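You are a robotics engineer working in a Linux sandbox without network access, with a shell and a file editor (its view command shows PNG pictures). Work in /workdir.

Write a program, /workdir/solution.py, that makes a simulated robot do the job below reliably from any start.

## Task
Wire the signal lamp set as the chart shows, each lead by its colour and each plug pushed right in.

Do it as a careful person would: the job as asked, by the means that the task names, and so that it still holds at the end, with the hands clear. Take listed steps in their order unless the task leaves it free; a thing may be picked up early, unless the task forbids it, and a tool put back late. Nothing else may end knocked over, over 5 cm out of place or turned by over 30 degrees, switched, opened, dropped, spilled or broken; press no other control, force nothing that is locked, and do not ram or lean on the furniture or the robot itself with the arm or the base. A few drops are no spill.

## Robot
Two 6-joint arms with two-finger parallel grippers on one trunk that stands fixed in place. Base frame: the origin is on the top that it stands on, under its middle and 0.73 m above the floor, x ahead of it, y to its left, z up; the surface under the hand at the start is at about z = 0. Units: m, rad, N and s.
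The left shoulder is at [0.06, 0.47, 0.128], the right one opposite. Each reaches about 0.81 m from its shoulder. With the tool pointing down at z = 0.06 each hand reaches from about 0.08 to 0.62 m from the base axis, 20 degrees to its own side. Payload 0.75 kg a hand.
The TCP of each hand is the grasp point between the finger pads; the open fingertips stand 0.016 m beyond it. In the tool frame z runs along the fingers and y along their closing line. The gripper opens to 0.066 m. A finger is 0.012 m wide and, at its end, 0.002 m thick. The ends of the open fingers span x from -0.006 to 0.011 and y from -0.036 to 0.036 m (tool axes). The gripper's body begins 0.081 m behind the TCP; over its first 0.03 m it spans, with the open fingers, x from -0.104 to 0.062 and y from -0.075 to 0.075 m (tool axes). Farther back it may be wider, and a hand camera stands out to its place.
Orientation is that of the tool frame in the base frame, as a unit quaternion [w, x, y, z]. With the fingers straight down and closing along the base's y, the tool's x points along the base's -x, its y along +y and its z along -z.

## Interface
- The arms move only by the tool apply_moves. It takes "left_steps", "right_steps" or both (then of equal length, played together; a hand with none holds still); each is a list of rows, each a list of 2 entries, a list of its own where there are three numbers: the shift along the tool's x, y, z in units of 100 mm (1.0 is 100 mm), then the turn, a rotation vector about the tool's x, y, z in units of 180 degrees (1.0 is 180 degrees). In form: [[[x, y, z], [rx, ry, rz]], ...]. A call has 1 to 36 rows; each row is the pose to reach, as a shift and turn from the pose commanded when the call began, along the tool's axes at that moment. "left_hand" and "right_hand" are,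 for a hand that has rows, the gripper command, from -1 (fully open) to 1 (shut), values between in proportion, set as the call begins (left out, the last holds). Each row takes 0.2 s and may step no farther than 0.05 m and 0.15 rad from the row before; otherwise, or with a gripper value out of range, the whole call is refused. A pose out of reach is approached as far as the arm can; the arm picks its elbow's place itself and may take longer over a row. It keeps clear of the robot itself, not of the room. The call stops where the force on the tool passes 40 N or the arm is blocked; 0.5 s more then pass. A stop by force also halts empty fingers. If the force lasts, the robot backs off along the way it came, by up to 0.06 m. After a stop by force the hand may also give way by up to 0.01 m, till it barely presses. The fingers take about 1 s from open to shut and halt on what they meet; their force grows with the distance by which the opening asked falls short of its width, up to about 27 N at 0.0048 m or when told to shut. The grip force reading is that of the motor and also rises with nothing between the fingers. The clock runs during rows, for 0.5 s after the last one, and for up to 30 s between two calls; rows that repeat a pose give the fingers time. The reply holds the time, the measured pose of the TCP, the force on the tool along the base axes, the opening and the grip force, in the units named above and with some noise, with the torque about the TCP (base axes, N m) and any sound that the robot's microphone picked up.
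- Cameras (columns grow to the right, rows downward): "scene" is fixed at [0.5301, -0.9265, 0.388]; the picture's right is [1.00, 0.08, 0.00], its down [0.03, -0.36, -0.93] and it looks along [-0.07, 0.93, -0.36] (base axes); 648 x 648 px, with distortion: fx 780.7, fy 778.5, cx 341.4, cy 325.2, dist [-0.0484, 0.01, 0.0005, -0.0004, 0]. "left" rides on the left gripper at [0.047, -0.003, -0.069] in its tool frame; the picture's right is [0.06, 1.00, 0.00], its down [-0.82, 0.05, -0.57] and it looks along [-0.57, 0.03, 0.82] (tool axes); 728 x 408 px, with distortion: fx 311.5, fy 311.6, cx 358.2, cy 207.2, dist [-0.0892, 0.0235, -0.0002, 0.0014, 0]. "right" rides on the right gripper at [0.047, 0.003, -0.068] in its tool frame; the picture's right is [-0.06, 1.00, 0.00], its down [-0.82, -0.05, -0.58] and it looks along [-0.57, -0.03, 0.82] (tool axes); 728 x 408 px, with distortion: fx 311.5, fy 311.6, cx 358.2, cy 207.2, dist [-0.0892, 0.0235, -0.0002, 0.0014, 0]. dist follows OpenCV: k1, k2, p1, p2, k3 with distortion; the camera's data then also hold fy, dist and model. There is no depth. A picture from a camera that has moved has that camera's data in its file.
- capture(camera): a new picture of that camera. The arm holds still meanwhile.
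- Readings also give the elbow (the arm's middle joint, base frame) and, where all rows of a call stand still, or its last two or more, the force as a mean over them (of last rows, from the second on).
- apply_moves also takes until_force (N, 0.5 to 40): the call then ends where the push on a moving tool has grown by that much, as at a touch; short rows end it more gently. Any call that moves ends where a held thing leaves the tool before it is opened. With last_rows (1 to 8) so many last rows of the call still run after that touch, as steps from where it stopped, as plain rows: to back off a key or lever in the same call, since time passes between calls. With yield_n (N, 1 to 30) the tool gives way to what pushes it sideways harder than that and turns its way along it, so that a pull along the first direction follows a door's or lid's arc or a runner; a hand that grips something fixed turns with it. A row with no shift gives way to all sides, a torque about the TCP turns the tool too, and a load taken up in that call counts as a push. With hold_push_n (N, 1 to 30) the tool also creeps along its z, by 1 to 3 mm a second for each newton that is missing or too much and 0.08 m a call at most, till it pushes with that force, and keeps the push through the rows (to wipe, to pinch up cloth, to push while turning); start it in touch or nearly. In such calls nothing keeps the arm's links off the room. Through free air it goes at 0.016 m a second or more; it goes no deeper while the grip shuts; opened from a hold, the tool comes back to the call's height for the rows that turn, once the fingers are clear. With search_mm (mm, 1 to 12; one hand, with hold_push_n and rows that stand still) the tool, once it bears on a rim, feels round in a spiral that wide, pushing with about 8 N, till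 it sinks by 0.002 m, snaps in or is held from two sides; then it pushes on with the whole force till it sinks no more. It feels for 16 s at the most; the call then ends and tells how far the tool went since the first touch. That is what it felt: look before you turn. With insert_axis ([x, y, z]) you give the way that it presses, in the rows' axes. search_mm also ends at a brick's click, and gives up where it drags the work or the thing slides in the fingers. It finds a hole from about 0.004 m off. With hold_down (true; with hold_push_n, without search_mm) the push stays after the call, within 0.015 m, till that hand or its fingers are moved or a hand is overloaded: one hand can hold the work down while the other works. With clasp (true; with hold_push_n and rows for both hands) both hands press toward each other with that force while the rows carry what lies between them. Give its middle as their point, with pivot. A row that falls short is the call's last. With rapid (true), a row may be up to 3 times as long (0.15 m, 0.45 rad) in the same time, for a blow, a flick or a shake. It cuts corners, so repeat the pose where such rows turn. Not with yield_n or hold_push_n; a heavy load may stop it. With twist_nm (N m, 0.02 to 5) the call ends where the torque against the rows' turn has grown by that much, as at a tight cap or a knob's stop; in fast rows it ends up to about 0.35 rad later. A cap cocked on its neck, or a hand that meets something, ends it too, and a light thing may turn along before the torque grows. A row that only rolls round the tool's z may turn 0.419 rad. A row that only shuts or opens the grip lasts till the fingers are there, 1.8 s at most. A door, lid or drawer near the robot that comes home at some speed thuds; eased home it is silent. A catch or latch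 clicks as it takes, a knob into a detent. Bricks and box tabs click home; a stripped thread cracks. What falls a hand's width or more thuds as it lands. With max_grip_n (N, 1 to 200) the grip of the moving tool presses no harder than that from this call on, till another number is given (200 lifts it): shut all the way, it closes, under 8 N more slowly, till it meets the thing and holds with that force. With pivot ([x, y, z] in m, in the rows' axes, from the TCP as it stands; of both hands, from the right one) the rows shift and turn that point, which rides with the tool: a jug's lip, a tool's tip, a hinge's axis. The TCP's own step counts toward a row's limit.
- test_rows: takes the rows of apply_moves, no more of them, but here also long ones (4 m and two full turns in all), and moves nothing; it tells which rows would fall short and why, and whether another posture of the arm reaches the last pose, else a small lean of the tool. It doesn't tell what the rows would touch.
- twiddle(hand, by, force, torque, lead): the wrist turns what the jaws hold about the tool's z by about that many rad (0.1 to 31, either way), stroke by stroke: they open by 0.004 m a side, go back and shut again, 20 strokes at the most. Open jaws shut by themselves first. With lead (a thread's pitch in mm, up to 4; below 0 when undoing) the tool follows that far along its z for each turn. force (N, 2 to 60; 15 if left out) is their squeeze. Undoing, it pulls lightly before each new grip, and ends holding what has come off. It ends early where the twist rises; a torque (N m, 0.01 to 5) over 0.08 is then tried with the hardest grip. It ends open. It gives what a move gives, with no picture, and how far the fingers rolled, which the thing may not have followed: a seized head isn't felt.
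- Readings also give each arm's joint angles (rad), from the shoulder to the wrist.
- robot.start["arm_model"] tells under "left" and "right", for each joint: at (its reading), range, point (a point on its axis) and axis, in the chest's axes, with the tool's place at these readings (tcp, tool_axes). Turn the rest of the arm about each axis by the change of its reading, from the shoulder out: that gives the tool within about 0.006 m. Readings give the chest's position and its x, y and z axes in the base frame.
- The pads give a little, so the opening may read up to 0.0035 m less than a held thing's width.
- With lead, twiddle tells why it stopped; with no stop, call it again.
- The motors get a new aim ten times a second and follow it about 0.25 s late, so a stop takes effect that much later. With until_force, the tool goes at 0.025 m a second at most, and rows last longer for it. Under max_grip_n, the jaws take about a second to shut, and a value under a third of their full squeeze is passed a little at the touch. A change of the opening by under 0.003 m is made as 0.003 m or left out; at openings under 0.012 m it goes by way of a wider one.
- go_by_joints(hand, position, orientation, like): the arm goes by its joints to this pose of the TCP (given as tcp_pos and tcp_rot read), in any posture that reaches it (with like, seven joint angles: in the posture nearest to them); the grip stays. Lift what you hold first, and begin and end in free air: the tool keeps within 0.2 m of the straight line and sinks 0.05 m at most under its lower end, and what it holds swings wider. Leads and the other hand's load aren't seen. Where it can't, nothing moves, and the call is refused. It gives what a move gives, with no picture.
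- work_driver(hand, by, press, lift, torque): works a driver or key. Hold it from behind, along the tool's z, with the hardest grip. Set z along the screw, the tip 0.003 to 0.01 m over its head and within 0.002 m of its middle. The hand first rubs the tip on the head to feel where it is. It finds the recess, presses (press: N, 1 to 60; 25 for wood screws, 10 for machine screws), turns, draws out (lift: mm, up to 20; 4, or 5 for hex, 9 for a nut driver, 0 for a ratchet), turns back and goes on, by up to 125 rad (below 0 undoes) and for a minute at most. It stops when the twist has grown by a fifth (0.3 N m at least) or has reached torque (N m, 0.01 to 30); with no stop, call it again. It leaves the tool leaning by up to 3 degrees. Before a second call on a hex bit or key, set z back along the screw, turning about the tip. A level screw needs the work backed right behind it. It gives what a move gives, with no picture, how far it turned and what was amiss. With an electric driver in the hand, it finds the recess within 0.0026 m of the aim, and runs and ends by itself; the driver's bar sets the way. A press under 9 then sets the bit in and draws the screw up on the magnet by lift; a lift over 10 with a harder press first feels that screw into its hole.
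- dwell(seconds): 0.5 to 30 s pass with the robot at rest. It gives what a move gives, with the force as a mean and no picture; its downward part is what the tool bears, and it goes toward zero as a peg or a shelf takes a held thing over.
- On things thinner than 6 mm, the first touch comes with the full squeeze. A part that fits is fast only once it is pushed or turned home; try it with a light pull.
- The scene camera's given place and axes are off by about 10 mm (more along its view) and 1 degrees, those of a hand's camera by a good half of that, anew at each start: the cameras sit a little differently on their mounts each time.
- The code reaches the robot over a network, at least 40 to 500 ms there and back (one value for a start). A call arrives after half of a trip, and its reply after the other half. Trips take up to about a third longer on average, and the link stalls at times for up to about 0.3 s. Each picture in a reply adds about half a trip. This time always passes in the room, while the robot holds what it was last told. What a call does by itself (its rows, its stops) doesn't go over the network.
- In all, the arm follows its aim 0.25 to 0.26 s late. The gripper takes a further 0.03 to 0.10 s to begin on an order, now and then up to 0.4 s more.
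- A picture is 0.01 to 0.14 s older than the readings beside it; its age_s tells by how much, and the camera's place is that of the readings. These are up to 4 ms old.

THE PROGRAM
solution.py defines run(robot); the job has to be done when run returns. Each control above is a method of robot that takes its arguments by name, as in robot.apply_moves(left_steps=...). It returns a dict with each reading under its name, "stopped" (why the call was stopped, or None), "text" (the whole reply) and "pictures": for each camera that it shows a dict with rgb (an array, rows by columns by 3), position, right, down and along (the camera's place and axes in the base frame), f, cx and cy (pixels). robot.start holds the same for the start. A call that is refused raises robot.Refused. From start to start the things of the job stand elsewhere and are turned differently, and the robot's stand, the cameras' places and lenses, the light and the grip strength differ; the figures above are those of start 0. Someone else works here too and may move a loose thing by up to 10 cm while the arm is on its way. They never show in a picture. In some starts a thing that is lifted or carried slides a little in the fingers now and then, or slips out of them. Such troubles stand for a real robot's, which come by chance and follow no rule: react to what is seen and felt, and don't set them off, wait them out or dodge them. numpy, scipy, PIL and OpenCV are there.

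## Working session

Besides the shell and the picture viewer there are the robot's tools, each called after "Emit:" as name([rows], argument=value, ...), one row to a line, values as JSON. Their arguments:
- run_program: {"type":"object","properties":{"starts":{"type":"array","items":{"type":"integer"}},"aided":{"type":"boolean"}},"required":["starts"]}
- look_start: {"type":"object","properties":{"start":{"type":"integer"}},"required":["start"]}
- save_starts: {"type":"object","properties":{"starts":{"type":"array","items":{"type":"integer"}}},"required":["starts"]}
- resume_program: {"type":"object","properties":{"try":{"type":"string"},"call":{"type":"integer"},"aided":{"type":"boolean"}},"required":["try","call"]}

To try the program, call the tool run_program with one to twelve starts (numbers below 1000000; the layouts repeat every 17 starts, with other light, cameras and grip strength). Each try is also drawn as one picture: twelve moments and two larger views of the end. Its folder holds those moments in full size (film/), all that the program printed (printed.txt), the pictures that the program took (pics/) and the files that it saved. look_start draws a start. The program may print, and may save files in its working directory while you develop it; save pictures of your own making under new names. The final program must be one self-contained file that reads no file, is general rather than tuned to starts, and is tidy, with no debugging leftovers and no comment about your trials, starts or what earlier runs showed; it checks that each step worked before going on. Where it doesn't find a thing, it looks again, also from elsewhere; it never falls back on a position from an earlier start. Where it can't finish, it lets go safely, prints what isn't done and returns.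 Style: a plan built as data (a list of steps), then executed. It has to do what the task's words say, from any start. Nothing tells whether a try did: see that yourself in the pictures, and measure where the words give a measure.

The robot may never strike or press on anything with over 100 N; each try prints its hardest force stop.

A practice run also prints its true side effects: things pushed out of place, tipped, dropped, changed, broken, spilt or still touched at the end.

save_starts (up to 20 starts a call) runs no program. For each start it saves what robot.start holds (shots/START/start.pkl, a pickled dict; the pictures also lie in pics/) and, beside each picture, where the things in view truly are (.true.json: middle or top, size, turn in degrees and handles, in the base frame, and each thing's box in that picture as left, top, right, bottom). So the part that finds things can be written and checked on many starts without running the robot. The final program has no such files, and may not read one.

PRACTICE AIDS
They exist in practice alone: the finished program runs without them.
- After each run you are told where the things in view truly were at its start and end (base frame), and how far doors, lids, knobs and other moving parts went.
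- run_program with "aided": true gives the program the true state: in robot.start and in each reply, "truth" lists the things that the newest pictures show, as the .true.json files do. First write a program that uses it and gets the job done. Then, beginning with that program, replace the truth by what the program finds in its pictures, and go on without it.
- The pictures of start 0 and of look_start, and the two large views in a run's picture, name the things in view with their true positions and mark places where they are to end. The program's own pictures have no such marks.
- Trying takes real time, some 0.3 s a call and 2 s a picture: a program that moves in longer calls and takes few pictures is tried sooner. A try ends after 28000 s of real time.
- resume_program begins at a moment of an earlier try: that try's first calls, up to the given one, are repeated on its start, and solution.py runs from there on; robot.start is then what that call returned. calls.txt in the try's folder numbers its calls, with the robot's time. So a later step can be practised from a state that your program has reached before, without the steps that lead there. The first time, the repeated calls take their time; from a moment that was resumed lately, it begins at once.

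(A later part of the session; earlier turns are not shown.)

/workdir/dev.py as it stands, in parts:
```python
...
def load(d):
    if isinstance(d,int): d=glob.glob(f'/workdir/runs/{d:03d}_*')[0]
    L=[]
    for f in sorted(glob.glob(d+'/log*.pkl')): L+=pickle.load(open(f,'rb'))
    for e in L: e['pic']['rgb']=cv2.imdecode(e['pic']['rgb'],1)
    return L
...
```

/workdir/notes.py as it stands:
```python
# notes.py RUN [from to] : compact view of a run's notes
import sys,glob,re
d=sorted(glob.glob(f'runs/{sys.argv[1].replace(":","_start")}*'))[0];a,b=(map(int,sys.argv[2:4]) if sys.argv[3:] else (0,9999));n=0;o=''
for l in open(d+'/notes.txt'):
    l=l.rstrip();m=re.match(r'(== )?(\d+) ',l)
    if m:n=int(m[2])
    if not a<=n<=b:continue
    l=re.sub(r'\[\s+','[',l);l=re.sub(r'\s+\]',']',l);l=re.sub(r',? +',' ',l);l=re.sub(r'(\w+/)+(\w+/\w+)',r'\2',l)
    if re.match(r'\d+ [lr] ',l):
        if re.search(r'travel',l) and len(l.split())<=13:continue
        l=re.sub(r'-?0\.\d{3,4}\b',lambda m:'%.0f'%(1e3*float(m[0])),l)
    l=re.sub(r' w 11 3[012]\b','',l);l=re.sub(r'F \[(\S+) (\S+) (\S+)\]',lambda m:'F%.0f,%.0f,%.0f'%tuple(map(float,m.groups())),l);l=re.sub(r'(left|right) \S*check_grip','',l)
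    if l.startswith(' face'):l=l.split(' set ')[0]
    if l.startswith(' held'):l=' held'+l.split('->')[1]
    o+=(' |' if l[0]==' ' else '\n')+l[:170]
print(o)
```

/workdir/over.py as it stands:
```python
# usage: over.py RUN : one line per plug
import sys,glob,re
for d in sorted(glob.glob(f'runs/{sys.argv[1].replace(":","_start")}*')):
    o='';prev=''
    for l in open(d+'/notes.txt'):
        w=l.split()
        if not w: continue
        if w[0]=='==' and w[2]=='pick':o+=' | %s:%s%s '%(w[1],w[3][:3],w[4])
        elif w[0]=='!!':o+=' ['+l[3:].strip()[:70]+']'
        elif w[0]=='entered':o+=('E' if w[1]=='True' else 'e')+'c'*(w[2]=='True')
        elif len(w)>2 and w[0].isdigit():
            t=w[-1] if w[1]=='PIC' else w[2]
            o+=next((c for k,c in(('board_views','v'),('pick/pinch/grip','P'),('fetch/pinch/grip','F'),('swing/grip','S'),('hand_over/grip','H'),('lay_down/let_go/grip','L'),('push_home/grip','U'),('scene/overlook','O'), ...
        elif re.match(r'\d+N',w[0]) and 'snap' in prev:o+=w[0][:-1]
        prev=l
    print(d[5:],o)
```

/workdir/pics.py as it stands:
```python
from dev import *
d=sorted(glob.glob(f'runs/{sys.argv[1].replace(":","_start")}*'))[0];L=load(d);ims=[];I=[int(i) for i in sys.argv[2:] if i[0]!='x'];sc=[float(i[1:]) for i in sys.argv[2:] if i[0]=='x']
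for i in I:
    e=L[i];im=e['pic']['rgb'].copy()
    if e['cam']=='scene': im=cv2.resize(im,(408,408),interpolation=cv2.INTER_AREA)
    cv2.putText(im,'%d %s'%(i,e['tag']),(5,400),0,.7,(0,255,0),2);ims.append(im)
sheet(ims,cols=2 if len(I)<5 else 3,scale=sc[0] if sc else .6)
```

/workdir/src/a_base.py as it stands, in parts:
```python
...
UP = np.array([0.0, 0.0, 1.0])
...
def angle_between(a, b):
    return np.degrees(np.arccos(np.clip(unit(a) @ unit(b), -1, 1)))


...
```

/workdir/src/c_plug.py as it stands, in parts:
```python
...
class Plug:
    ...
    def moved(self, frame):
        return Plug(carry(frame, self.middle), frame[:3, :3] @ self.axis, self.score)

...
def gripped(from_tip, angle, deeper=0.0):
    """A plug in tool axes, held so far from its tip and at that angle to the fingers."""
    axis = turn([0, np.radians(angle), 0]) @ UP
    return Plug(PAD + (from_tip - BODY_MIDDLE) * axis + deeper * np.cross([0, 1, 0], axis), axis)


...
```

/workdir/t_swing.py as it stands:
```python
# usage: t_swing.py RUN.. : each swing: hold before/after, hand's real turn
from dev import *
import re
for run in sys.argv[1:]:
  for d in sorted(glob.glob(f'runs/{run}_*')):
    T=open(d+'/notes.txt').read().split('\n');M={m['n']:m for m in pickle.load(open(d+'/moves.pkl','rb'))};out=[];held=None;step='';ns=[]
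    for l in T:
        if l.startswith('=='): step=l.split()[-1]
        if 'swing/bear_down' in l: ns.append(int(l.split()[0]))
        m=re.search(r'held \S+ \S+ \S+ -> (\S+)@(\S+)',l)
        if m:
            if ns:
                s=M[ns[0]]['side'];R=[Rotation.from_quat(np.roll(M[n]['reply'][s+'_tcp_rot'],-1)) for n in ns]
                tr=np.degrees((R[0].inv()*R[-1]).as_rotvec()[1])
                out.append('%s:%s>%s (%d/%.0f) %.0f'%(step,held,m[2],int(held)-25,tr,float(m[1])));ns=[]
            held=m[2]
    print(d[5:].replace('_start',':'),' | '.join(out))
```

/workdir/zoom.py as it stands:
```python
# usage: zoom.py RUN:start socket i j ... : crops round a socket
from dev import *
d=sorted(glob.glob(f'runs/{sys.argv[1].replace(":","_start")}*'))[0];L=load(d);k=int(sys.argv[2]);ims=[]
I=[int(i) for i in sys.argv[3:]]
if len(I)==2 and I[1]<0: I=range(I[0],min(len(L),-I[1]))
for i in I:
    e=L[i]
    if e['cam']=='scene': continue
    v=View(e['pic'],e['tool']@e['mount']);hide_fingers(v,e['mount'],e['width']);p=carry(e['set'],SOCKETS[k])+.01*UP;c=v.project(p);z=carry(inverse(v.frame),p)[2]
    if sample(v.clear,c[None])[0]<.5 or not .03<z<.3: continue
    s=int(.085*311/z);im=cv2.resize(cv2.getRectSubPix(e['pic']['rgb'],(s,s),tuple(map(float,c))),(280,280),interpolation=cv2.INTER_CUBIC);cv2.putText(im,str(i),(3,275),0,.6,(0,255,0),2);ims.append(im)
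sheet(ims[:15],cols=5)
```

Emit:
run_program(starts=[14,15,16,27,25,22,19,23], aided=true)

```text
start 14: the program ran to its end; ended at 889 s after 473 calls; force stops 0; side effects: none; picture: runs/027_start14/film.png
truly, at the start (base frame, m): red lead middle [0.427, -0.287, 0.012]; red plug middle [0.54, -0.321, 0.015], turned 87.0 degrees; red plug middle [0.543, -0.265, 0.015], turned 87.0 degrees; yellow lead middle [0.48, 0.351, 0.012]; yellow plug middle [0.594, 0.317, 0.015], turned 87.0 degrees; yellow plug middle [0.597, 0.373, 0.015], turned 87.0 degrees; blue lead middle [0.445, -0.398, 0.012]; blue plug middle [0.559, -0.432, 0.015], turned 87.0 degrees; blue plug middle [0.562, -0.376, 0.015], turned 87.0 degrees; black lead middle [0.45, 0.242, 0.012]; black plug middle [0.563, 0.208, 0.015], turned 87.0 degrees; black plug middle [0.566, 0.264, 0.015], turned 87.0 degrees; wiring chart middle [0.189, -0.049, 0.133], turned 89.0 degrees; signal lamp set middle [0.432, -0.022, 0.049], turned 87.0 degrees; signal project board middle [0.517, -0.027, 0.005], turned 87.0 degrees
truly, at the end (base frame, m): red lead middle [0.488, -0.004, 0.062]; red plug middle [0.488, 0.098, 0.049], turned 1.0 degrees; red plug middle [0.48, -0.05, 0.049], turned -13.0 degrees; yellow lead middle [0.519, 0.059, 0.059]; yellow plug middle [0.483, 0.0, 0.049], turned -142.0 degrees; yellow plug middle [0.491, 0.146, 0.049], turned -124.0 degrees; blue lead middle [0.48, -0.081, 0.076]; blue plug middle [0.485, 0.048, 0.049], turned -72.0 degrees; blue plug middle [0.473, -0.195, 0.049], turned -30.0 degrees; black lead middle [0.47, -0.068, 0.08]; black plug middle [0.478, -0.098, 0.049], turned 160.0 degrees; black plug middle [0.475, -0.147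, 0.049], turned 149.0 degrees; signal lamp set middle [0.432, -0.022, 0.049], turned 87.0 degrees
All plugs are in and have snapped home.
home {0, 1, 2, 3, 4, 5, 6, 7} filled 8 pics 107

start 15: the program ran to its end; ended at 970 s after 507 calls; force stops 0; side effects: none; picture: runs/027_start15/film.png
truly, at the start (base frame, m): red lead middle [0.417, -0.329, 0.012]; red plug middle [0.531, -0.359, 0.015], turned 89.0 degrees; red plug middle [0.532, -0.304, 0.015], turned 89.0 degrees; yellow lead middle [0.453, 0.311, 0.012]; yellow plug middle [0.567, 0.28, 0.015], turned 89.0 degrees; yellow plug middle [0.568, 0.336, 0.015], turned 89.0 degrees; blue lead middle [0.438, -0.439, 0.012]; blue plug middle [0.553, -0.47, 0.015], turned 89.0 degrees; blue plug middle [0.554, -0.414, 0.015], turned 89.0 degrees; black lead middle [0.425, 0.201, 0.012]; black plug middle [0.539, 0.17, 0.015], turned 89.0 degrees; black plug middle [0.541, 0.226, 0.015], turned 89.0 degrees; wiring chart middle [0.17, 0.049, 0.133], turned 91.0 degrees; signal lamp set middle [0.415, -0.063, 0.049], turned 89.0 degrees; signal project board middle [0.5, -0.066, 0.005], turned 89.0 degrees
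truly, at the end (base frame, m): red lead middle [0.462, -0.032, 0.065]; red plug middle [0.467, 0.058, 0.05], turned -87.0 degrees; red plug middle [0.463, -0.09, 0.049], turned -15.0 degrees; yellow lead middle [0.499, 0.022, 0.056]; yellow plug middle [0.465, -0.04, 0.049], turned -139.0 degrees; yellow plug middle [0.468, 0.106, 0.049], turned -121.0 degrees; blue lead middle [0.467, -0.095, 0.07]; blue plug middle [0.466, 0.008, 0.049], turned 166.0 degrees; blue plug middle [0.46, -0.236, 0.049], turned -32.0 degrees; black lead middle [0.454, -0.108, 0.081]; black plug middle [0.462, -0.138, 0.049], turned 156.0 degrees; black plug middle [0.461, -0.188, 0.049], turned 152.0 degrees; signal lamp set middle [0.414, -0.063, 0.049], turned 88.0 degrees; signal project board middle [0.499, -0.066, 0.005], turned 89.0 degrees
All plugs are in and have snapped home.
home {0, 1, 2, 3, 4, 5, 6, 7} filled 8 pics 112

start 16: the program ran to its end; ended at 806 s after 443 calls; force stops 0; side effects: none; picture: runs/027_start16/film.png
truly, at the start (base frame, m): red lead middle [0.431, -0.283, 0.012]; red plug middle [0.547, -0.303, 0.015], turned 94.0 degrees; red plug middle [0.543, -0.247, 0.015], turned 94.0 degrees; yellow lead middle [0.405, 0.357, 0.012]; yellow plug middle [0.522, 0.337, 0.015], turned 94.0 degrees; yellow plug middle [0.518, 0.393, 0.015], turned 94.0 degrees; blue lead middle [0.463, -0.391, 0.012]; blue plug middle [0.58, -0.411, 0.015], turned 94.0 degrees; blue plug middle [0.576, -0.355, 0.015], turned 94.0 degrees; black lead middle [0.388, 0.245, 0.012]; black plug middle [0.505, 0.225, 0.015], turned 94.0 degrees; black plug middle [0.501, 0.281, 0.015], turned 94.0 degrees; wiring chart middle [0.18, 0.005,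 0.133], turned 95.0 degrees; signal lamp set middle [0.403, -0.019, 0.049], turned 94.0 degrees; signal project board middle [0.488, -0.013, 0.005], turned 94.0 degrees
truly, at the end (base frame, m): red lead middle [0.413, 0.06, 0.073]; red plug middle [0.443, 0.107, 0.049], turned -125.0 degrees; red plug middle [0.454, -0.041, 0.049], turned -23.0 degrees; yellow lead middle [0.472, 0.064, 0.063]; yellow plug middle [0.45, 0.009, 0.049], turned -135.0 degrees; yellow plug middle [0.44, 0.155, 0.049], turned -30.0 degrees; blue lead middle [0.462, -0.073, 0.074]; blue plug middle [0.447, 0.057, 0.049], turned -60.0 degrees; blue plug middle [0.465, -0.186, 0.049], turned -21.0 degrees; black lead middle [0.455, -0.067, 0.085]; black plug middle [0.458, -0.088, 0.049], turned 172.0 degrees; black plug middle [0.461, -0.138, 0.049], turned -157.0 degrees; signal lamp set middle [0.402, -0.019, 0.049], turned 94.0 degrees
All plugs are in and have snapped home.
home {0, 1, 2, 3, 4, 5, 6, 7} filled 8 pics 100

start 27: the program ran to its end; ended at 2311 s after 981 calls; force stops 1, the hardest at 43 N; side effects: none; picture: runs/027_start27/film.png
truly, at the start (base frame, m): red lead middle [0.46, -0.314, 0.012]; red plug middle [0.575, -0.341, 0.015], turned 90.0 degrees; red plug middle [0.575, -0.285, 0.015], turned 90.0 degrees; yellow lead middle [0.476, 0.326, 0.012]; yellow plug middle [0.591, 0.299, 0.015], turned 90.0 degrees; yellow plug middle [0.591, 0.355, 0.015], turned 90.0 degrees; blue lead middle [0.486, -0.424, 0.012]; blue plug middle [0.601, -0.451, 0.015], turned 90.0 degrees; blue plug middle [0.601, -0.395, 0.015], turned 90.0 degrees; black lead middle [0.452, 0.216, 0.012]; black plug middle [0.567, 0.189, 0.015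], turned 90.0 degrees; black plug middle [0.567, 0.245, 0.015], turned 90.0 degrees; signal lamp set middle [0.45, -0.049, 0.049], turned 90.0 degrees; wiring chart middle [0.179, -0.038, 0.133], turned 87.0 degrees; signal project board middle [0.535, -0.048, 0.005], turned 90.0 degrees
truly, at the end (base frame, m): red lead middle [0.441, -0.181, 0.064]; red plug middle [0.512, -0.068, 0.05], turned -137.0 degrees; red plug middle [0.42, -0.184, 0.049], turned -7.0 degrees; yellow lead middle [0.517, -0.128, 0.057]; yellow plug middle [0.451, -0.145, 0.051], turned -169.0 degrees; yellow plug middle [0.543, -0.031, 0.05], turned -126.0 degrees; blue lead middle [0.352, -0.245, 0.065]; blue plug middle [0.255, -0.3, 0.02], turned -105.0 degrees; blue plug middle [0.329, -0.298, 0.046], turned -71.0 degrees; black lead middle [0.412, -0.207, 0.062]; black plug middle [0.39, -0.221, 0.047], turned 126.0 degrees; black plug middle [0.359, -0.26, 0.047], turned 61.0 degrees; signal lamp set middle [0.397, -0.133, 0.048], turned 51.0 degrees; signal project board middle [0.535, -0.049, 0.005], turned 90.0 degrees; wiring chart middle [0.146, -0.027, 0.133], turned 81.0 degrees
355 Trying to push the yellow plug in KEY OUT right in: the plug did not snap home
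467 Trying to see that all plugs have stayed in: the red plug does not stand in BATTERY +
496 Trying to put a red plug into BATTERY +: the red plug is not where it was seen
525 Trying to put a red plug into BATTERY +: the red plug is not where it was seen
586 Trying to put a red plug into BATTERY +: the right hand was stopped: stopped in row 9 (right hand): the arm was blocked (hand on something outside); the commanded pose is now the measured one
589 Trying to put a red plug into BATTERY +: the right hand was stopped: stopped in row 3 (right hand): the force on the tool passed its limit at 43 N (the readings are from after the stop); the commanded pose is now the measured one
613 Trying to put a red plug into BATTERY +: the red plug is not where it was seen
617 Trying to push the red plug in BATTERY + right in: no plug stands in the socket
649 Trying to see that all plugs have stayed in: the blue plug does not stand in BUZZER OUT
677 Trying to put a red plug into BATTERY +: the red plug is not where it was seen
847 Trying to put a red plug into BATTERY +: the right hand was stopped: stopped in row 4 (right hand): the arm was blocked; the commanded pose is now the measured one
850 Trying to put a red plug into BATTERY +: the plug slipped from the fingers
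884 Trying to put a red plug into BATTERY +: the red plug is not where it was seen
981        ^^^^^^^^^^^^^^^^^^^
<run_path>.Abort: the left hand's camera does not find the set

home {0, 1, 2, 4, 6, 7} filled 6 pics 268

start 25: the program ran to its end; ended at 911 s after 441 calls; force stops 0; side effects: none; picture: runs/027_start25/film.png
truly, at the start (base frame, m): red lead middle [0.375, -0.273, 0.012]; red plug middle [0.481, -0.324, 0.015], turned 78.0 degrees; red plug middle [0.493, -0.269, 0.015], turned 78.0 degrees; yellow lead middle [0.527, 0.349, 0.012]; yellow plug middle [0.634, 0.298, 0.015], turned 78.0 degrees; yellow plug middle [0.645, 0.353, 0.015], turned 78.0 degrees; blue lead middle [0.376, -0.385, 0.012]; blue plug middle [0.483, -0.437, 0.015], turned 78.0 degrees; blue plug middle [0.494, -0.382, 0.015], turned 78.0 degrees; black lead middle [0.48, 0.247, 0.012]; black plug middle [0.586, 0.196, 0.015], turned 78.0 degrees; black plug middle [0.598, 0.25, 0.015], turned 78.0 degrees; wiring chart middle [0.178, 0.059, 0.133], turned 79.0 degrees; signal lamp set middle [0.421, -0.012, 0.049], turned 78.0 degrees; signal project board middle [0.504, -0.029, 0.005], turned 78.0 degrees
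truly, at the end (base frame, m): red lead middle [0.471, 0.007, 0.064]; red plug middle [0.495, 0.098, 0.049], turned -94.0 degrees; red plug middle [0.465, -0.046, 0.049], turned -32.0 degrees; yellow lead middle [0.514, 0.061, 0.056]; yellow plug middle [0.475, 0.003, 0.049], turned -129.0 degrees; yellow plug middle [0.505, 0.145, 0.049], turned -133.0 degrees; blue lead middle [0.458, -0.078, 0.069]; blue plug middle [0.485, 0.05, 0.05], turned -83.0 degrees; blue plug middle [0.434, -0.189, 0.049], turned -23.0 degrees; black lead middle [0.491, -0.123, 0.065]; black plug middle [0.455, -0.093, 0.049], turned 133.0 degrees; black plug middle [0.444, -0.142, 0.049], turned 62.0 degrees; wiring chart middle [0.178, 0.059, 0.133], turned 79.0 degrees
All plugs are in and have snapped home.
home {0, 1, 2, 3, 4, 5, 6, 7} filled 8 pics 108

start 22: the program ran to its end; ended at 935 s after 507 calls; force stops 0; side effects: none; picture: runs/027_start22/film.png
truly, at the start (base frame, m): red lead middle [0.506, -0.294, 0.012]; red plug middle [0.624, -0.304, 0.015], turned 99.0 degrees; red plug middle [0.615, -0.249, 0.015], turned 98.0 degrees; yellow lead middle [0.431, 0.342, 0.012]; yellow plug middle [0.549, 0.332, 0.015], turned 99.0 degrees; yellow plug middle [0.54, 0.387, 0.015], turned 98.0 degrees; blue lead middle [0.547, -0.399, 0.012]; blue plug middle [0.665, -0.409, 0.015], turned 99.0 degrees; blue plug middle [0.656, -0.354, 0.015], turned 98.0 degrees; black lead middle [0.422, 0.23, 0.012]; black plug middle [0.54, 0.219, 0.015], turned 99.0 degrees; black plug middle [0.532, 0.274, 0.015], turned 98.0 degrees; wiring chart middle [0.211, -0.088, 0.133], turned 89.0 degrees; signal lamp set middle [0.458, -0.033, 0.049], turned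 99.0 degrees; signal project board middle [0.542, -0.02, 0.005], turned 99.0 degrees
truly, at the end (base frame, m): red lead middle [0.502, -0.007, 0.065]; red plug middle [0.489, 0.096, 0.049], turned 23.0 degrees; red plug middle [0.511, -0.05, 0.049], turned -10.0 degrees; yellow lead middle [0.521, 0.064, 0.061]; yellow plug middle [0.504, -0.001, 0.05], turned -112.0 degrees; yellow plug middle [0.482, 0.144, 0.049], turned -71.0 degrees; blue lead middle [0.524, -0.096, 0.07]; blue plug middle [0.496, 0.047, 0.049], turned -14.0 degrees; blue plug middle [0.533, -0.194, 0.049], turned -22.0 degrees; black lead middle [0.511, -0.061, 0.089]; black plug middle [0.518, -0.098, 0.049], turned 157.0 degrees; black plug middle [0.526, -0.147, 0.049], turned 122.0 degrees; wiring chart middle [0.211, -0.088, 0.133], turned 89.0 degrees; signal lamp set middle [0.458, -0.033, 0.049], turned 99.0 degrees
All plugs are in and have snapped home.
home {0, 1, 2, 3, 4, 5, 6, 7} filled 8 pics 120

start 19: the program ran to its end; ended at 984 s after 460 calls; force stops 0; side effects: none; picture: runs/027_start19/film.png
truly, at the start (base frame, m): red lead middle [0.436, -0.154, 0.012]; red plug middle [0.554, -0.168, 0.015], turned 97.0 degrees; red plug middle [0.547, -0.113, 0.015], turned 96.0 degrees; yellow lead middle [0.384, 0.485, 0.012]; yellow plug middle [0.501, 0.47, 0.015], turned 96.0 degrees; yellow plug middle [0.495, 0.525, 0.015], turned 96.0 degrees; blue lead middle [0.473, -0.26, 0.012]; blue plug middle [0.591, -0.275, 0.015], turned 96.0 degrees; blue plug middle [0.585, -0.219, 0.015], turned 96.0 degrees; black lead middle [0.372, 0.373, 0.012]; black plug middle [0.489, 0.358, 0.015], turned 96.0 degrees; black plug middle [0.483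, 0.413, 0.015], turned 96.0 degrees; wiring chart middle [0.156, 0.149, 0.133], turned 92.0 degrees; signal lamp set middle [0.398, 0.109, 0.049], turned 96.0 degrees; signal project board middle [0.482, 0.118, 0.005], turned 96.0 degrees
truly, at the end (base frame, m): red lead middle [0.467, 0.142, 0.067]; red plug middle [0.433, 0.237, 0.049], turned 3.0 degrees; red plug middle [0.45, 0.09, 0.049], turned 45.0 degrees; yellow lead middle [0.467, 0.189, 0.059]; yellow plug middle [0.444, 0.14, 0.049], turned -135.0 degrees; yellow plug middle [0.428, 0.285, 0.05], turned -28.0 degrees; blue lead middle [0.462, 0.046, 0.084]; blue plug middle [0.439, 0.187, 0.049], turned -56.0 degrees; blue plug middle [0.467, -0.055, 0.049], turned -21.0 degrees; black lead middle [0.437, -0.039, 0.069]; black plug middle [0.455, 0.042, 0.049], turned -118.0 degrees; black plug middle [0.461, -0.008, 0.049], turned -12.0 degrees; signal lamp set middle [0.397, 0.109, 0.049], turned 97.0 degrees; signal project board middle [0.482, 0.119, 0.005], turned 96.0 degrees; wiring chart middle [0.156, 0.149, 0.133], turned 92.0 degrees
All plugs are in and have snapped home.
home {0, 1, 2, 3, 4, 5, 6, 7} filled 8 pics 105

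start 23: the program ran to its end; ended at 1038 s after 532 calls; force stops 0; side effects: none; picture: runs/027_start23/film.png
truly, at the start (base frame, m): red lead middle [0.419, -0.321, 0.012]; red plug middle [0.532, -0.357, 0.015], turned 86.0 degrees; red plug middle [0.536, -0.301, 0.015], turned 86.0 degrees; yellow lead middle [0.483, 0.316, 0.012]; yellow plug middle [0.596, 0.28, 0.015], turned 86.0 degrees; yellow plug middle [0.6, 0.336, 0.015], turned 86.0 degrees; blue lead middle [0.436, -0.432, 0.012]; blue plug middle [0.549, -0.468, 0.015], turned 86.0 degrees; blue plug middle [0.553, -0.412, 0.015], turned 86.0 degrees; black lead middle [0.451, 0.208, 0.012]; black plug middle [0.563, 0.172, 0.015], turned 86.0 degrees; black plug middle [0.567, 0.228, 0.015], turned 86.0 degrees; signal lamp set middle [0.429, -0.056, 0.049], turned 86.0 degrees; wiring chart middle [0.176, -0.018, 0.133], turned 90.0 degrees; signal project board middle [0.514, -0.062, 0.005], turned 86.0 degrees
truly, at the end (base frame, m): red lead middle [0.497, -0.024, 0.056]; red plug middle [0.487, 0.063, 0.049], turned 179.0 degrees; red plug middle [0.477, -0.084, 0.049], turned 1.0 degrees; yellow lead middle [0.509, 0.019, 0.069]; yellow plug middle [0.48, -0.034, 0.049], turned -120.0 degrees; yellow plug middle [0.49, 0.111, 0.049], turned -37.0 degrees; blue lead middle [0.48, -0.113, 0.072]; blue plug middle [0.484, 0.014, 0.049], turned -71.0 degrees; blue plug middle [0.467, -0.23, 0.049], turned -29.0 degrees; black lead middle [0.463, -0.101, 0.079]; black plug middle [0.473, -0.132, 0.049], turned 168.0 degrees; black plug middle [0.47, -0.182, 0.049], turned 108.0 degrees; signal lamp set middle [0.429, -0.056, 0.049], turned 86.0 degrees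; signal project board middle [0.513, -0.062, 0.005], turned 86.0 degrees
312 Trying to push the yellow plug in BUZZER IN right in: the plug did not snap home
All plugs are in and have snapped home.
home {0, 1, 2, 3, 4, 5, 6, 7} filled 8 pics 122
```

```bash
cd /workdir && cp -r src snap/src027; python over.py 027 | cut -c1-700; python t_swing.py 027; python notes.py 027:27 445 470 | cut -c1-170; python notes.py 027:27 617 650 | grep PIC | cut -c1-100
```

```text
027_start14  | 19:red3 vPSEcEU23 | 86:red6 vPHEU17 | 137:bla2 vPHEU17 | 188:bla1 vvvPHEU17 | 243:yel4 vPSEU17 | 293:yel7 vPL | 310:yel7 vPSEU20 | 360:blu0 vPSEU23 | 412:blu5 vPHEU17RRR
027_start15  | 22:red3 vPSEcEU17 | 89:red6 vPHEU20 | 138:bla2 vPHEU23 | 191:bla1 vPHEU20 | 241:yel4 vPSeEU27 | 312:yel7 vPL | 329:yel7 vPSEU17 | 379:blu0 vPSE11 | 422:blu5 vPSSeEU17RRRR
027_start16  | 25:red3 vPSOEU25 | 80:red6 vPHEU23 | 132:bla2 vPHEU17 | 182:bla1 vPHE13 | 226:yel4 vPSeEU27 | 292:yel7 vPSEU13 | 339:blu0 vPSEU17 | 389:blu5 vPHEU13
027_start19  | 37:red3 vPHEU13 | 89:red6 vPHOEU13 | 141:bla2 vPSOEU20 | 195:bla1 vPHEU17 | 247:yel4 vPSE11 | 288:yel7 vPSEU17 | 337:blu0 vPSeEU25 | 402:blu5 vPHEU20
027_start22  | 21:red3 vPSSSSSEcE11 | 118:red6 vPHE11 | 160:bla2 vPHEU20 | 212:bla1 vPHE13 | 256:yel4 vPSEcE11 | 315:yel7 vPL | 332:yel7 vPSSEU17 | 392:blu0 vPSEcE13 | 450:blu5 vPHEU17
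027_start23  | 19:red3 vPSSEU13 | 78:red6 vPHEU17 | 129:bla2 vPHEU17 | 180:bla1 vPHSeEU13 | 250:yel4 vPSEcU [the plug did not snap home] | 316:yel7 vPSE13 | 358:blu0 vPSSEU13 | 417:blu5 vPHeEU17RRRRRR | 497:red3  | 497:red6  | 497:bla2  | 497:bla1  | 497:yel4 RU23 | 510:yel7  | 510:blu0  | 510:blu5 RRRRRRR
027_start25  | 22:red3 vPSEcEU17 | 83:red6 vPHE11 | 128:bla2 vPHOE11 | 174:bla1 vvvFvPSE13 | 234:yel4 vPSE13 | 278:yel7 vPL | 295:yel7 vPSE11 | 337:blu0 vPSEU13 | 385:blu5 vPHEU13R
027_start27  | 22:red3 vPSEcEU17 | 85:red6 vPHE11 | 129:bla2 vPHEU23 | 181:bla1 vPHE11 | 224:yel4 vPSEU23 | 277:yel7 vPL | 295:yel7 vPSEU [the plug did not snap home] | 361:blu0 vPSE13 | 406:blu5 vPHEU25R [the red plug does not stand in BATTERY +] | 472:red3 vvvvvvv [the red plug is not where it was seen] | 501:red3 vvvvvvv [the red plug is not where it was seen] | 529:red3 vvvvvvvvvvvvvvvvvF [the right hand was stopped: stopped in row 9 (right hand): the arm was] [the right hand was stopped: stopped in row 3 (right hand): the force o] | 594:red3 vvvvvv [the red plug is not where it was seen] [no plug stands in the socket] | 621:red6  | 621:bla2  | 621:bla1  | 621:yel4  | 621:yel7 RU23 | 634
027:14 3:65>45 (40/26) 37 | 3:45>40 (20/0) 37 | 4:56>44 (31/19) 38 | 4:44>30 (19/0) 38 | 7:56>37 (31/19) 39 | 7:37>32 (12/0) 39 | 0:54>36 (29/18) 40 | 0:36>35 (11/0) 40
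027:15 3:69>45 (44/27) 36 | 3:45>39 (20/0) 36 | 4:57>44 (32/19) 36 | 4:44>22 (19/0) 36 | 7:56>40 (31/19) 38 | 7:40>28 (15/0) 38 | 0:59>46 (34/21) 39 | 0:46>34 (21/0) 38 | 5:55>54 (30/18) 40 | 5:54>43 (29/0) 39 | 5:43>41 (18/10) 39 | 5:41>30 (16/0) 39
027:16 3:66>44 (41/25) 36 | 3:44>31 (19/0) 36 | 4:56>42 (31/19) 39 | 4:42>25 (17/0) 38 | 7:75>41 (50/31) 37 | 7:41>35 (16/0) 36 | 0:59>42 (34/21) 38 | 0:42>29 (17/0) 37
027:19 2:69>50 (44/27) 38 | 2:50>29 (25/0) 36 | 4:65>41 (40/25) 38 | 4:41>29 (16/0) 36 | 7:64>42 (39/24) 39 | 7:42>25 (17/0) 39 | 0:57>37 (32/19) 38 | 0:37>27 (12/0) 37
027:22 3:70>41 (45/29) 38 | 3:41>45 (16/0) 38 | 3:45>28 (20/11) 36 | 3:28>43 (3/0) 36 | 3:43>28 (18/10) 35 | 3:28>48 (3/0) 36 | 3:48>30 (23/14) 34 | 3:30>44 (5/0) 34 | 3:44>37 (19/11) 34 | 3:37>38 (12/0) 33 | 4:55>45 (30/19) 37 | 4:45>39 (20/0) 37 | 7:53>46 (28/17) 37 | 7:46>45 (21/0) 37 | 7:45>42 (20/12) 36 | 7:42>40 (17/0) 36 | 0:55>41 (30/19) 39 | 0:41>33 (16/0) 38
027:23 3:65>46 (40/26) 39 | 3:46>51 (21/0) 38 | 3:51>44 (26/15) 38 | 3:44>40 (19/0) 38 | 1:44>36 (19/11) 45 | 1:36>35 (11/0) 45 | 4:55>44 (30/18) 36 | 4:44>35 (19/0) 36 | 7:65>45 (40/25) 36 | 7:45>35 (20/0) 35 | 0:57>39 (32/20) 40 | 0:39>46 (14/0) 40 | 0:46>41 (21/11) 39 | 0:41>35 (16/0) 39
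027:25 3:62>43 (37/23) 36 | 3:43>36 (18/0) 35 | 1:61>47 (36/21) 40 | 1:47>34 (22/0) 39 | 4:56>35 (31/18) 38 | 4:35>35 (10/0) 37 | 7:57>31 (32/20) 38 | 7:31>37 (6/0) 37 | 0:58>54 (33/20) 39 | 0:54>38 (29/0) 38
027:27 3:66>39 (41/25) 34 | 3:39>23 (14/0) 32 | 4:55>34 (30/19) 36 | 4:34>30 (9/0) 36 | 7:55>40 (30/18) 38 | 7:40>28 (15/0) 37 | 0:59>30 (34/20) 35 | 0:30>35 (5/0) 35

445 l press_in/shove 3 [492 29 79] F-0,1,8 w 11 29 | 11N [-0.3 -0.2 30.8]
446 l press_in/shove 3 [493 29 77] F-3,4,13 w 11 29 | 13N [-0.1 -0.3 29.5]
447 l press_in/let_up 2 [493 29 78] F-4,5,-6 w 11 29
448 l let_go/grip 1 [494 29 78] F-2,2,-1 w 20 0
== 448 push_home blue 5
449 l settle/shift 7 [493 28 93] F7,-7,0 w 20 0 | off [0.5 -1.8 1.6]
450 l settle/shift 7 [493 29 92] F5,-6,-1 w 20 0 | off [0. -0.7 0.5]
451 l push_home/grip 1 [493 29 92] F6,-7,0 w 5 29
452 l press_in/shove 3 [493 29 91] F2,-3,15 w 5 29 | 13N [-0.2 0.1 43.7]
453 l press_in/shove 3 [493 30 91] F-3,4,18 w 5 29 | 17N [-0.1 0.6 42.9]
454 l press_in/shove 3 [493 30 90] F0,0,21 w 5 28 | 20N [-0. 0.8 42.5]
455 l press_in/shove 3 [492 30 90] F-2,4,23 w 5 30 | 23N [-0.3 0.9 42.1]
456 l press_in/shove 3 [492 30 90] F2,-2,22 w 5 29 | 24N [0.4 0.2 42.1]
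457 l press_in/shove 3 [492 30 84] F-3,4,23 w 5 30 heard: snap | 25N [-1.3 1.4 36.4]
458 l press_in/let_up 3 [492 30 85] F5,-5,-0 w 5 29
459 l let_go/grip 1 [492 30 84] F1,-4,-0 w 20 0
460 l push_home/leave 5 [463 42 136] F6,-7,0 w 20 0
461 l park/travel 21 [420 414 222] F5,-1,0 w 20 0
== 461 inspect
462 l overlook/travel 15 [391 160 232] F-4,4,-4 w 20 0
463 PIC 102 left inspect/overlook | face 122/2 [1. -0.3 0.]
464 PIC 103 left work_through/inspect
465 l park/travel 15 [420 413 222] F5,-1,2 w 20 0
466 r return_to/travel 21 [478 -66 118] F-0,0,1 w 32 0
467 PIC 104 right inspect/return_to
!! the red plug does not stand in BATTERY +
== 467 recover
468 l work_through/recover 3 [420 414 222] F5,-2,1 w 20 0
469 r work_through/recover 3 [475 -69 136] F-0,-0,-3 w 32 0
470 r park/travel 20 [426 -418 218] F4,1,1 w 32 0
617 PIC 153 left recover/overlook | face 129/10 [0.1 -0.3 0.9]
621 PIC 154 left recover/overlook | face 131/9 [-0. 0.1 0.1]
623 PIC 155 left push_home/return_to | face 62/1 [0.2 -0.4 -1.4]
636 PIC 156 left inspect/overlook | face 121/11 [-0.6 0.3 1.]
637 PIC 157 left work_through/inspect
640 PIC 158 right inspect/return_to | face 82/19 [-1. 1.2 1.4]
643 PIC 159 left inspect/return_to | face 54/0 [0.2 -0. -0.8]
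646 PIC 160 right inspect/return_to | face 53/3 [2.7 0.1 0.3]
649 PIC 161 left inspect/return_to
```

```bash
cd /workdir && python pics.py 027:27 103 104 155 161 x0.8
```

```text
(no output)
```

View /workdir/v/a.png

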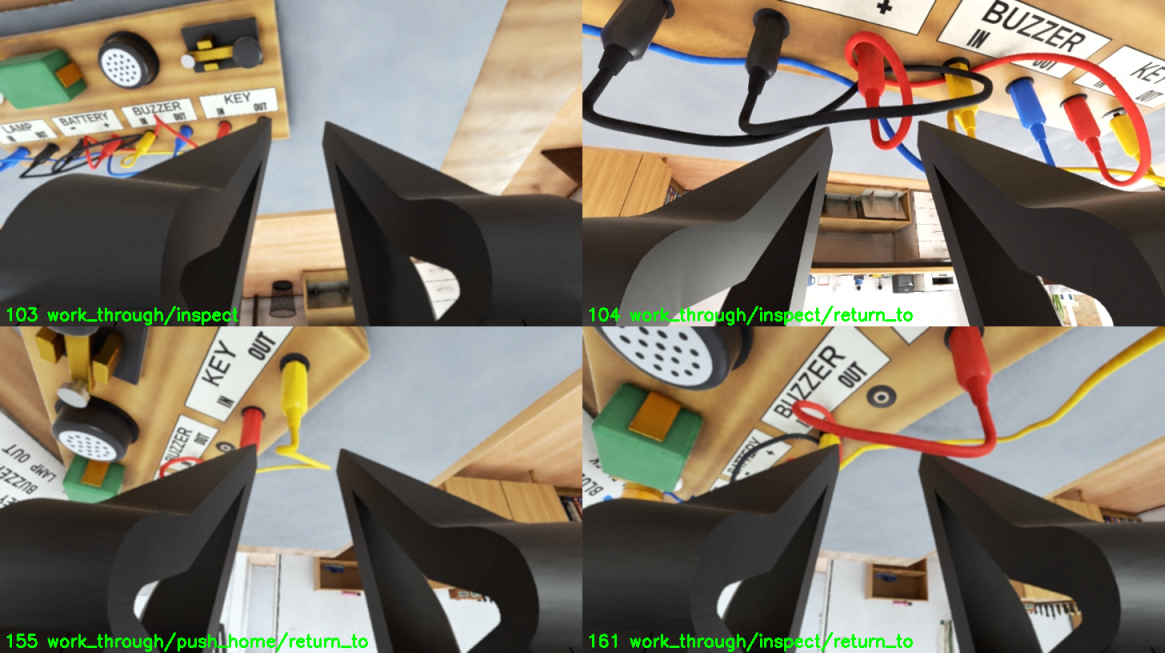

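```bash
cd /workdir && python notes.py 027:22 33 68 | cut -c1-150; cat > t1.py <<'E'
from dev import *
import re
for d in sorted(glob.glob('runs/027_*')):
    L=load(d);T=open(d+'/notes.txt').read();o=[]
    for i,e in enumerate(L):
        if e['tag'].endswith('swing'):
            m=re.search(r'PIC %d .*\n +held \S+ \S+ \S+ -> (\S+)@(\S+) d\S+ s(\S+)'%i,T);g=gripped(float(m[1])/1e3,int(m[2])).moved(e['tool'])
            x=min([x for x in e['truth'] if x['name'].endswith('plug')],key=lambda x:np.linalg.norm(x['centre']-g.middle))
            o.append('%s(%s) %.0f/%s'%(m[2],m[3],angle_between(g.axis,-UP),x['tilt']))
    print(d[5:],' | '.join(o))
E
python t1.py
```

```text
33 r work_through/pick 5 [595 -250 94] F-1,-0,-2 w 11 33
34 PIC 13  | held 41.4@70 d2.0 s0.92 | grip False err [0.5 1.3 0.8] tilt 89/89 z0.084 tip [147.8 -233.8 84.1]
== 34 make_upright red 3
35 r swing/travel 34 [609 -259 89] F0,0,3 w 11 33
36 r make_upright/swing 6 [604 -255 63] F-0,-0,2 w 11 33
37 r swing/bear_down 8 [604 -254 58] F-0,-1,6 w 11 11
38 r swing/bear_down 6 [604 -249 57] F1,1,6 w 11 12
39 r swing/bear_down 6 [604 -247 58] F-4,1,5 w 11 12
40 PIC 14 right make_upright/swing | held 38.0@41 d3.4 s0.96
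41 r swing/bear_down 6 [605 -243 57] F-4,1,6 w 11 12
42 r swing/grip 1 [605 -243 57] F-4,-0,6 w 11 33
43 r make_upright/swing 4 [600 -243 92] F0,-0,-3 w 11 33
44 PIC 15  | held 37.6@45 d1.9 s1.00 | face 105/22 [-0.9 1.2 -2.3] | grip True err [1.7 -1.1 1.9] tilt 17/18 z0.072 tip [104.3 -234.8 46.7]
45 r swing/travel 12 [601 -256 86] F1,-0,2 w 11 33
46 r make_upright/swing 6 [599 -260 58] F-0,1,2 w 11 34
47 r swing/bear_down 8 [600 -259 57] F-1,0,6 w 11 12
48 r swing/bear_down 6 [599 -259 57] F-5,0,6 w 11 11
49 r swing/bear_down 6 [600 -258 57] F-5,-0,5 w 11 12
50 PIC 16 right make_upright/swing | held 35.8@28 d4.0 s0.93
51 r swing/bear_down 6 [602 -256 56] F3,1,6 w 11 11
52 r swing/grip 1 [602 -256 56] F1,1,7 w 11 33
53 r make_upright/swing 5 [601 -258 98] F0,0,-3 w 11 33
54 PIC 17  | held 36.2@43 d1.9 s0.98 | face 163/29 [0.9 1. -0.5] | grip True err [2.2 -1.7 2.6] tilt 3/4 z0.079 tip [108.6 -239.8 53.1]
55 r swing/travel 8 [604 -263 83] F2,1,2 w 11 33
56 r make_upright/swing 6 [599 -261 56] F-1,-2,3 w 11 33
57 r swing/bear_down 8 [599 -261 56] F-4,-2,6 w 11 12
58 r swing/bear_down 6 [600 -258 56] F-4,-0,6 w 11 12
59 r swing/bear_down 6 [601 -255 56] F-5,-1,7 w 11 12
60 PIC 18 right make_upright/swing | held 34.7@28 d4.9 s0.93
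61 r swing/bear_down 6 [602 -254 55] F6,0,8 w 11 11
62 r swing/grip 1 [602 -254 55] F5,1,7
63 r make_upright/swing 5 [604 -259 104] F-1,-0,-2 w 11 33
64 PIC 19  | held 35.5@48 d2.2 s1.00 | face 163/36 [0.1 0.6 -0.2] | grip True err [2.2 -1.8 2.4] tilt 5/6 z0.086 tip [111.3 -244.7 60.1]
65 r swing/travel 10 [606 -266 83] F1,0,2 w 11 33
66 r make_upright/swing 6 [600 -260 55] F1,-0,3 w 11 33
67 r swing/bear_down 8 [600 -259 55] F-5,-1,8 w 11 11
68 r swing/bear_down 6 [600 -258 54] F-3,1,4 w 11 12
027_start14 45(0.94) 5/8 | 44(1.00) 3/2 | 37(1.00) 5/6 | 36(0.95) 5/3
027_start15 45(0.93) 7/11 | 44(0.98) 3/5 | 40(0.98) 1/4 | 46(0.94) 3/3 | 54(0.96) 12/8 | 41(0.93) 3/2
027_start16 44(0.94) 4/6 | 42(0.98) 1/5 | 41(0.91) 4/8 | 42(0.92) 1/2
027_start19 50(0.94) 13/15 | 41(0.93) 2/5 | 42(1.00) 2/2 | 37(0.89) 5/4
027_start22 41(0.96) 3/13 | 28(0.93) 10/2 | 28(0.93) 10/4 | 30(0.83) 9/0 | 37(0.84) 1/4 | 45(0.95) 3/3 | 46(0.95) 4/4 | 42(0.93) 3/3 | 41(1.00) 0/1
027_start23 46(0.93) 4/12 | 44(0.95) 2/3 | 36(0.93) 3/3 | 44(0.93) 2/3 | 45(0.93) 5/6 | 39(0.93) 4/5 | 41(0.93) 2/1
027_start25 43(0.92) 0/3 | 47(0.62) 3/2 | 35(0.91) 7/4 | 31(0.93) 12/9 | 54(0.90) 11/3
027_start27 39(0.87) 2/2 | 34(0.93) 6/8 | 40(0.98) 2/6 | 30(0.96) 12/11
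```

```bash
cd /workdir && python notes.py 027:27 320 356 | cut -c1-170; python notes.py 027:23 276 311 | cut -c1-170
```

```text
320 PIC 76 scene plug_in/scene
321 l plug_in/bring 9 [581 129 113] F-9,4,-1 w 11 29
322 l plug_in/enter 11 [500 138 113] F7,-4,0 w 11 29
323 PIC 77  | held 37.3@28 d-2.3 s1.00 | face 64/0 [0.6 0.2 0.1] | grip True err [2. -0.9 -0.3] tilt 1/2 z0.087 tip [50.2 177.8 58.2]
324 l plug_in/enter 4 [502 138 102] F-5,4,0 w 11 29
325 PIC 78  | held 37.3@28 d-2.3 s1.00 | face 51/2 [-0.1 0.4 -0.2] | grip True err [1.9 -1.3 -0.5] tilt 0/1 z0.077 tip [50.8 177.8 48.]
326 l enter/shift 7 [500 134 97] F-5,4,0 w 11 29 | off [-0.8 0.4 -0.1]
327 l settle/shift 7 [501 130 93] F-5,4,0 w 11 29 | off [-0.4 -1.4 -0.3]
328 l settle/shift 7 [0.5 0.13 93] F4,-2,-1 w 11 29 | off [-1.6 -1. -0.2]
329 l enter/shove 3 [500 130 90] F-3,1,1 w 11 29 | 2N [-1.7 -0.5 -0.9]
330 l enter/shove 3 [501 131 88] F-3,1,1 w 11 29 | 2N [-0.2 0.3 -2.9]
331 l enter/shove 3 [502 131 87] F-3,1,3 w 11 29 | 4N [-0.2 0.5 -4.5]
332 PIC 79 left plug_in/enter | held 37.2@26 d-1.1 s0.76 | face 41/0 [0.1 0.6 0.1] | entered True False
333 l press_in/shove 3 [501 131 86] F4,-3,5 w 11 29 | 7N [-0.1 -0.4 32.1]
334 l press_in/shove 3 [500 132 84] F-2,0,8 w 11 29 | 9N [-0.7 0.9 29.7]
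335 l press_in/shove 3 [501 132 81] F-3,2,12 w 11 29 | 11N [-0.6 0.7 27.2]
336 l press_in/shove 3 [501 132 80] F0,0,15 w 11 29 | 13N [-0.5 0.6 25.5]
337 l press_in/let_up 2 [500 132 80] F6,-4,1 w 11 28
338 l let_go/grip 1 [499 132 79] F4,-2,-0 w 20 0
== 338 push_home yellow 7
339 l settle/shift 7 [499 128 96] F1,0,-4 w 20 0 | off [-2.4 -0.8 -1.3]
340 l settle/shift 7 [501 128 98] F0,-0,-2 w 20 0 | off [-0.1 -1.2 0.8]
341 l push_home/grip 1 [501 128 98] F-2,-1,-1 w 6 29
342 l press_in/shove 3 [501 128 98] F-3,1,14 w 6 29 | 13N [0.3 -0.2 43.8]
343 l press_in/shove 3 [500 128 97] F-2,0,18 w 6 29 | 17N [-0.3 -0.3 43.3]
344 l press_in/shove 3 [501 128 96] F-3,0,22 w 6 29 | 20N [-0.1 -0.4 42.4]
345 l press_in/shove 3 [500 128 95] F-3,0,25 w 6 30 | 23N [-0.7 -0.3 41.5]
346 l press_in/shove 3 [499 127 95] F3,-6,26 w 6 29 | 24N [-0.1 -0.9 41.2]
347 l press_in/shove 3 [499 127 94] F-8,3,26 w 6 29 | 25N [-1.7 0.1 40.7]
348 l press_in/shove 3 [499 127 94] F-8,0,27 w 6 29 | 27N [-0.9 -0.6 40.5]
349 l press_in/shove 3 [499 127 94] F7,-8,28 w 6 29 | 27N [0.2 -1.5 40.5]
350 l press_in/shove 3 [499 126 94] F-6,2,29 w 6 29 | 27N [-2.3 0.2 40.4]
351 l press_in/shove 3 [498 126 93] F-1,-2,32 w 6 29 | 30N [-1.2 -0.8 40.2]
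352 l press_in/let_up 3 [498 126 94] F4,-2,1 w 6 29
353 l let_go/grip 1 [498 126 94] F3,-3,-0 w 20 0
354 l push_home/leave 5 [488 148 149] F1,-1,-3 w 20 0
355 l park/travel 22 [0.42 418 222] F5,-1,2 w 20 0
!! the plug did not snap home
== 355 recover
356 l recover/grip 1 [420 419 222] F4,-1,1 w 24 0

276 l plug_in/enter 10 [479 -18 103] F7,-8,-0 w 11 33
277 PIC 65  | held 35.7@35 d0.1 s1.00 | face 88/9 [-0.3 0.4 1.2] | grip True err [0.3 -0.5 0.4] tilt 0/1 z0.086 tip [51.7 37.1 57.9]
278 l plug_in/enter 4 [480 -26 95] F-5,8,-1 w 11 33
279 PIC 66  | held 35.7@35 d0.1 s1.00 | face 92/2 [-0.3 0.4 -0.1] | grip True err [-0. -0.5 0.3] tilt 1/1 z0.079 tip [53.4 28.4 50.8]
280 l enter/shift 7 [477 -29 87] F1,2,2 w 11 33 | off [0.6 -1.2 -0.2]
281 l settle/shift 7 [476 -30 85] F-2,5,1 w 11 34 | off [-0.2 -0.1 1.2]
282 l enter/shove 3 [475 -30 83] F0,-0,1 | 2N [-1.4 0. 1.6]
283 l enter/shove 3 [475 -30 82] F-4,4,5 w 11 33 | 2N [-1.9 -0.1 0.1]
284 l enter/shove 3 [476 -29 78] F-0,1,4 w 11 33 | 4N [-0.8 0.4 -3.9]
285 PIC 67 left plug_in/enter | held 35.1@30 d1.5 s0.75 | face 90/2 [-0.2 -0.1 0.6] | entered True True
286 l draw_out/shove 3 [476 -29 78] F0,-1,-1 w 11 33 | -2N [-0.7 0.4 -4.4]
287 l draw_out/shove 3 [476 -29 78] F2,-3,-1 w 11 33 | -3N [-0.4 0.2 -4.1]
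288 l draw_out/shove 3 [476 -29 78] F3,-4,-3 w 11 34 | -5N [-0.4 0.2 -4.1]
289 l draw_out/shove 3 [476 -30 78] F2,-4,-4 w 11 33 | -7N [-0.3 0.1 -4.]
290 l press_in/shove 4 [476 -29 77] F1,0,7 w 11 33 | 7N [-0.3 0.5 30.3]
291 l press_in/shove 3 [476 -28 72] F-0,1,9 w 11 34 | 9N [-1. 1. 25.]
292 l press_in/shove 3 [476 -28 70] F-1,3,14 w 11 33 | 11N [-0.5 1.1 23.8]
293 l press_in/shove 3 [476 -28 70] F-3,5,17 w 11 33 | 13N [-0.3 1. 23.3]
294 l press_in/let_up 2 [476 -28 70] F-2,2,4
295 l let_go/grip 1 [477 -29 70] F3,-2,1 w 20 0
== 295 push_home yellow 4
296 l settle/shift 7 [475 -29 86] F7,-9,-0 w 20 0 | off [-1.2 -0. -4.1]
297 l settle/shift 7 [475 -29 89] F1,-2,-3 w 20 0 | off [-1.3 0.1 -0.6]
298 l push_home/grip 1 [475 -28 90] F0,-1,0 w 5 33
299 l press_in/shove 4 [475 -28 90] F1,1,13 w 5 33 | 13N [-0.1 0.2 43.4]
300 l press_in/shove 3 [475 -28 90] F-1,2,19 w 5 33 | 17N [-0.1 0.4 43.3]
301 l press_in/shove 3 [476 -28 90] F-3,6,20 w 5 33 | 20N [-0. 0.3 43.2]
302 l press_in/shove 3 [476 -28 90] F-3,4,23 w 5 33 | 23N [0. 0.4 43.]
303 l press_in/shove 3 [476 -28 90] F7,-9,23 w 5 33 | 24N [0.7 -0.2 43.]
304 l press_in/shove 3 [476 -28 90] F-4,8,25 w 5 33 | 25N [-0.5 1.2 43.]
305 l press_in/shove 3 [476 -28 90] F-2,5,24 w 5 33 | 27N [0.1 0.6 43.]
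306 l press_in/shove 3 [476 -28 90] F10,-12,26 w 5 33 | 27N [1. -0.6 43.]
307 l press_in/shove 3 [476 -28 89] F-5,9,26 w 5 33 | 27N [-0.8 1.6 42.7]
308 l press_in/shove 3 [476 -28 89] F-4,6,29 w 5 33 | 30N [0.4 0.6 42.8]
309 l press_in/let_up 4 [476 -28 90] F2,-2,1 w 5 33
310 l let_go/grip 1 [475 -28 89] F3,-3,-0 w 0.02 0
311 l push_home/leave 5 [449 -8 142] F6,-8,0 w 0.02 0
```

```bash
cd /workdir && for s in 14 15 16 19 22 25 27; do python notes.py 027:$s 0 460 | grep -E "draw_out" | sed -E 's/^([0-9]+) (.) draw_out\/(sh[a-z]+) [0-9]+ \[[^]]*\]/\1\2/; s/ w 11 [0-9]+//' | tr '\n' ';' | cut -c1-900; echo; done; python zoom.py 027:27 7 77 -104
```

```text
56r F-3,-3,0 | -2N [-0.5 -1.1 -3.1];57r F-3,-3,-1 | -3N [0.1 -0.3 0.8];58r F4,2,-1 | off [-1. -1.4 -3.1];

58r F0,0,-4 | -2N [-0.3 -0.1 -5.2];59r F-0,-0,-4 | -3N [-0.1 -0.4 -4.6];60r F0,-1,-4 | -5N [-0.2 -0.2 -4.];61r F2,0,-2 | -7N [0.9 3.1 4.9];62r F4,5,-2 | off [1.6 -0.6 -0.8];279l F-0,1,0 | -2N [-1.5 2.1 -1.8];280l F1,-1,0 | -3N [0.1 2.5 2.];281l F-2,2,-2 | off [-2.1 1.8 -1.4];

264l F6,-8,0 | -2N [0.7 -0.3 2.];265l F3,-4,-1 | off [-2. 3.1 -2.1];

374r F5,3,-2 | off [-0.6 -0.6 -3.4];

96r F-2,-2,-3 | -2N [0. -0.5 -2.9];97r F-2,-2,-2 | -3N [0.1 -0.4 -2.3];98r F4,2,-2 | -5N [2.5 2.4 5.8];99r F8,6,-2 | off [2.1 1. 0.3];293l F3,-4,0 | -2N [-0.6 -0.9 -9.];294l F6,-8,-3 | -3N [-0.6 -0.8 -9.];295l F5,-7,-4 | -5N [-0.6 -1. -9.];296l F0,-2,-2 | -7N [1.7 -3.7 5.3];297l F6,-8,-1 | off [-0.7 -0.4 -2.6];428r F-1,-2,-2 | -2N [-0.1 -0.2 -1.6];429r F-1,-1,-4 | -3N [-0.1 1.6 1.5];430r F4,3,-2 | off [1.2 0.1 0.1];

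57r F-2,-2,-2 | -2N [0.3 0.4 -0.6];58r F4,5,-2 | off [-0.1 0.4 -2.5];

57r F-0,-0,-2 | -2N [-0.4 -1. -1.4];58r F-2,-1,-2 | -3N [1.2 -0.2 2.6];59r F6,5,-1 | off [-0.2 -1.3 -0.2];
```

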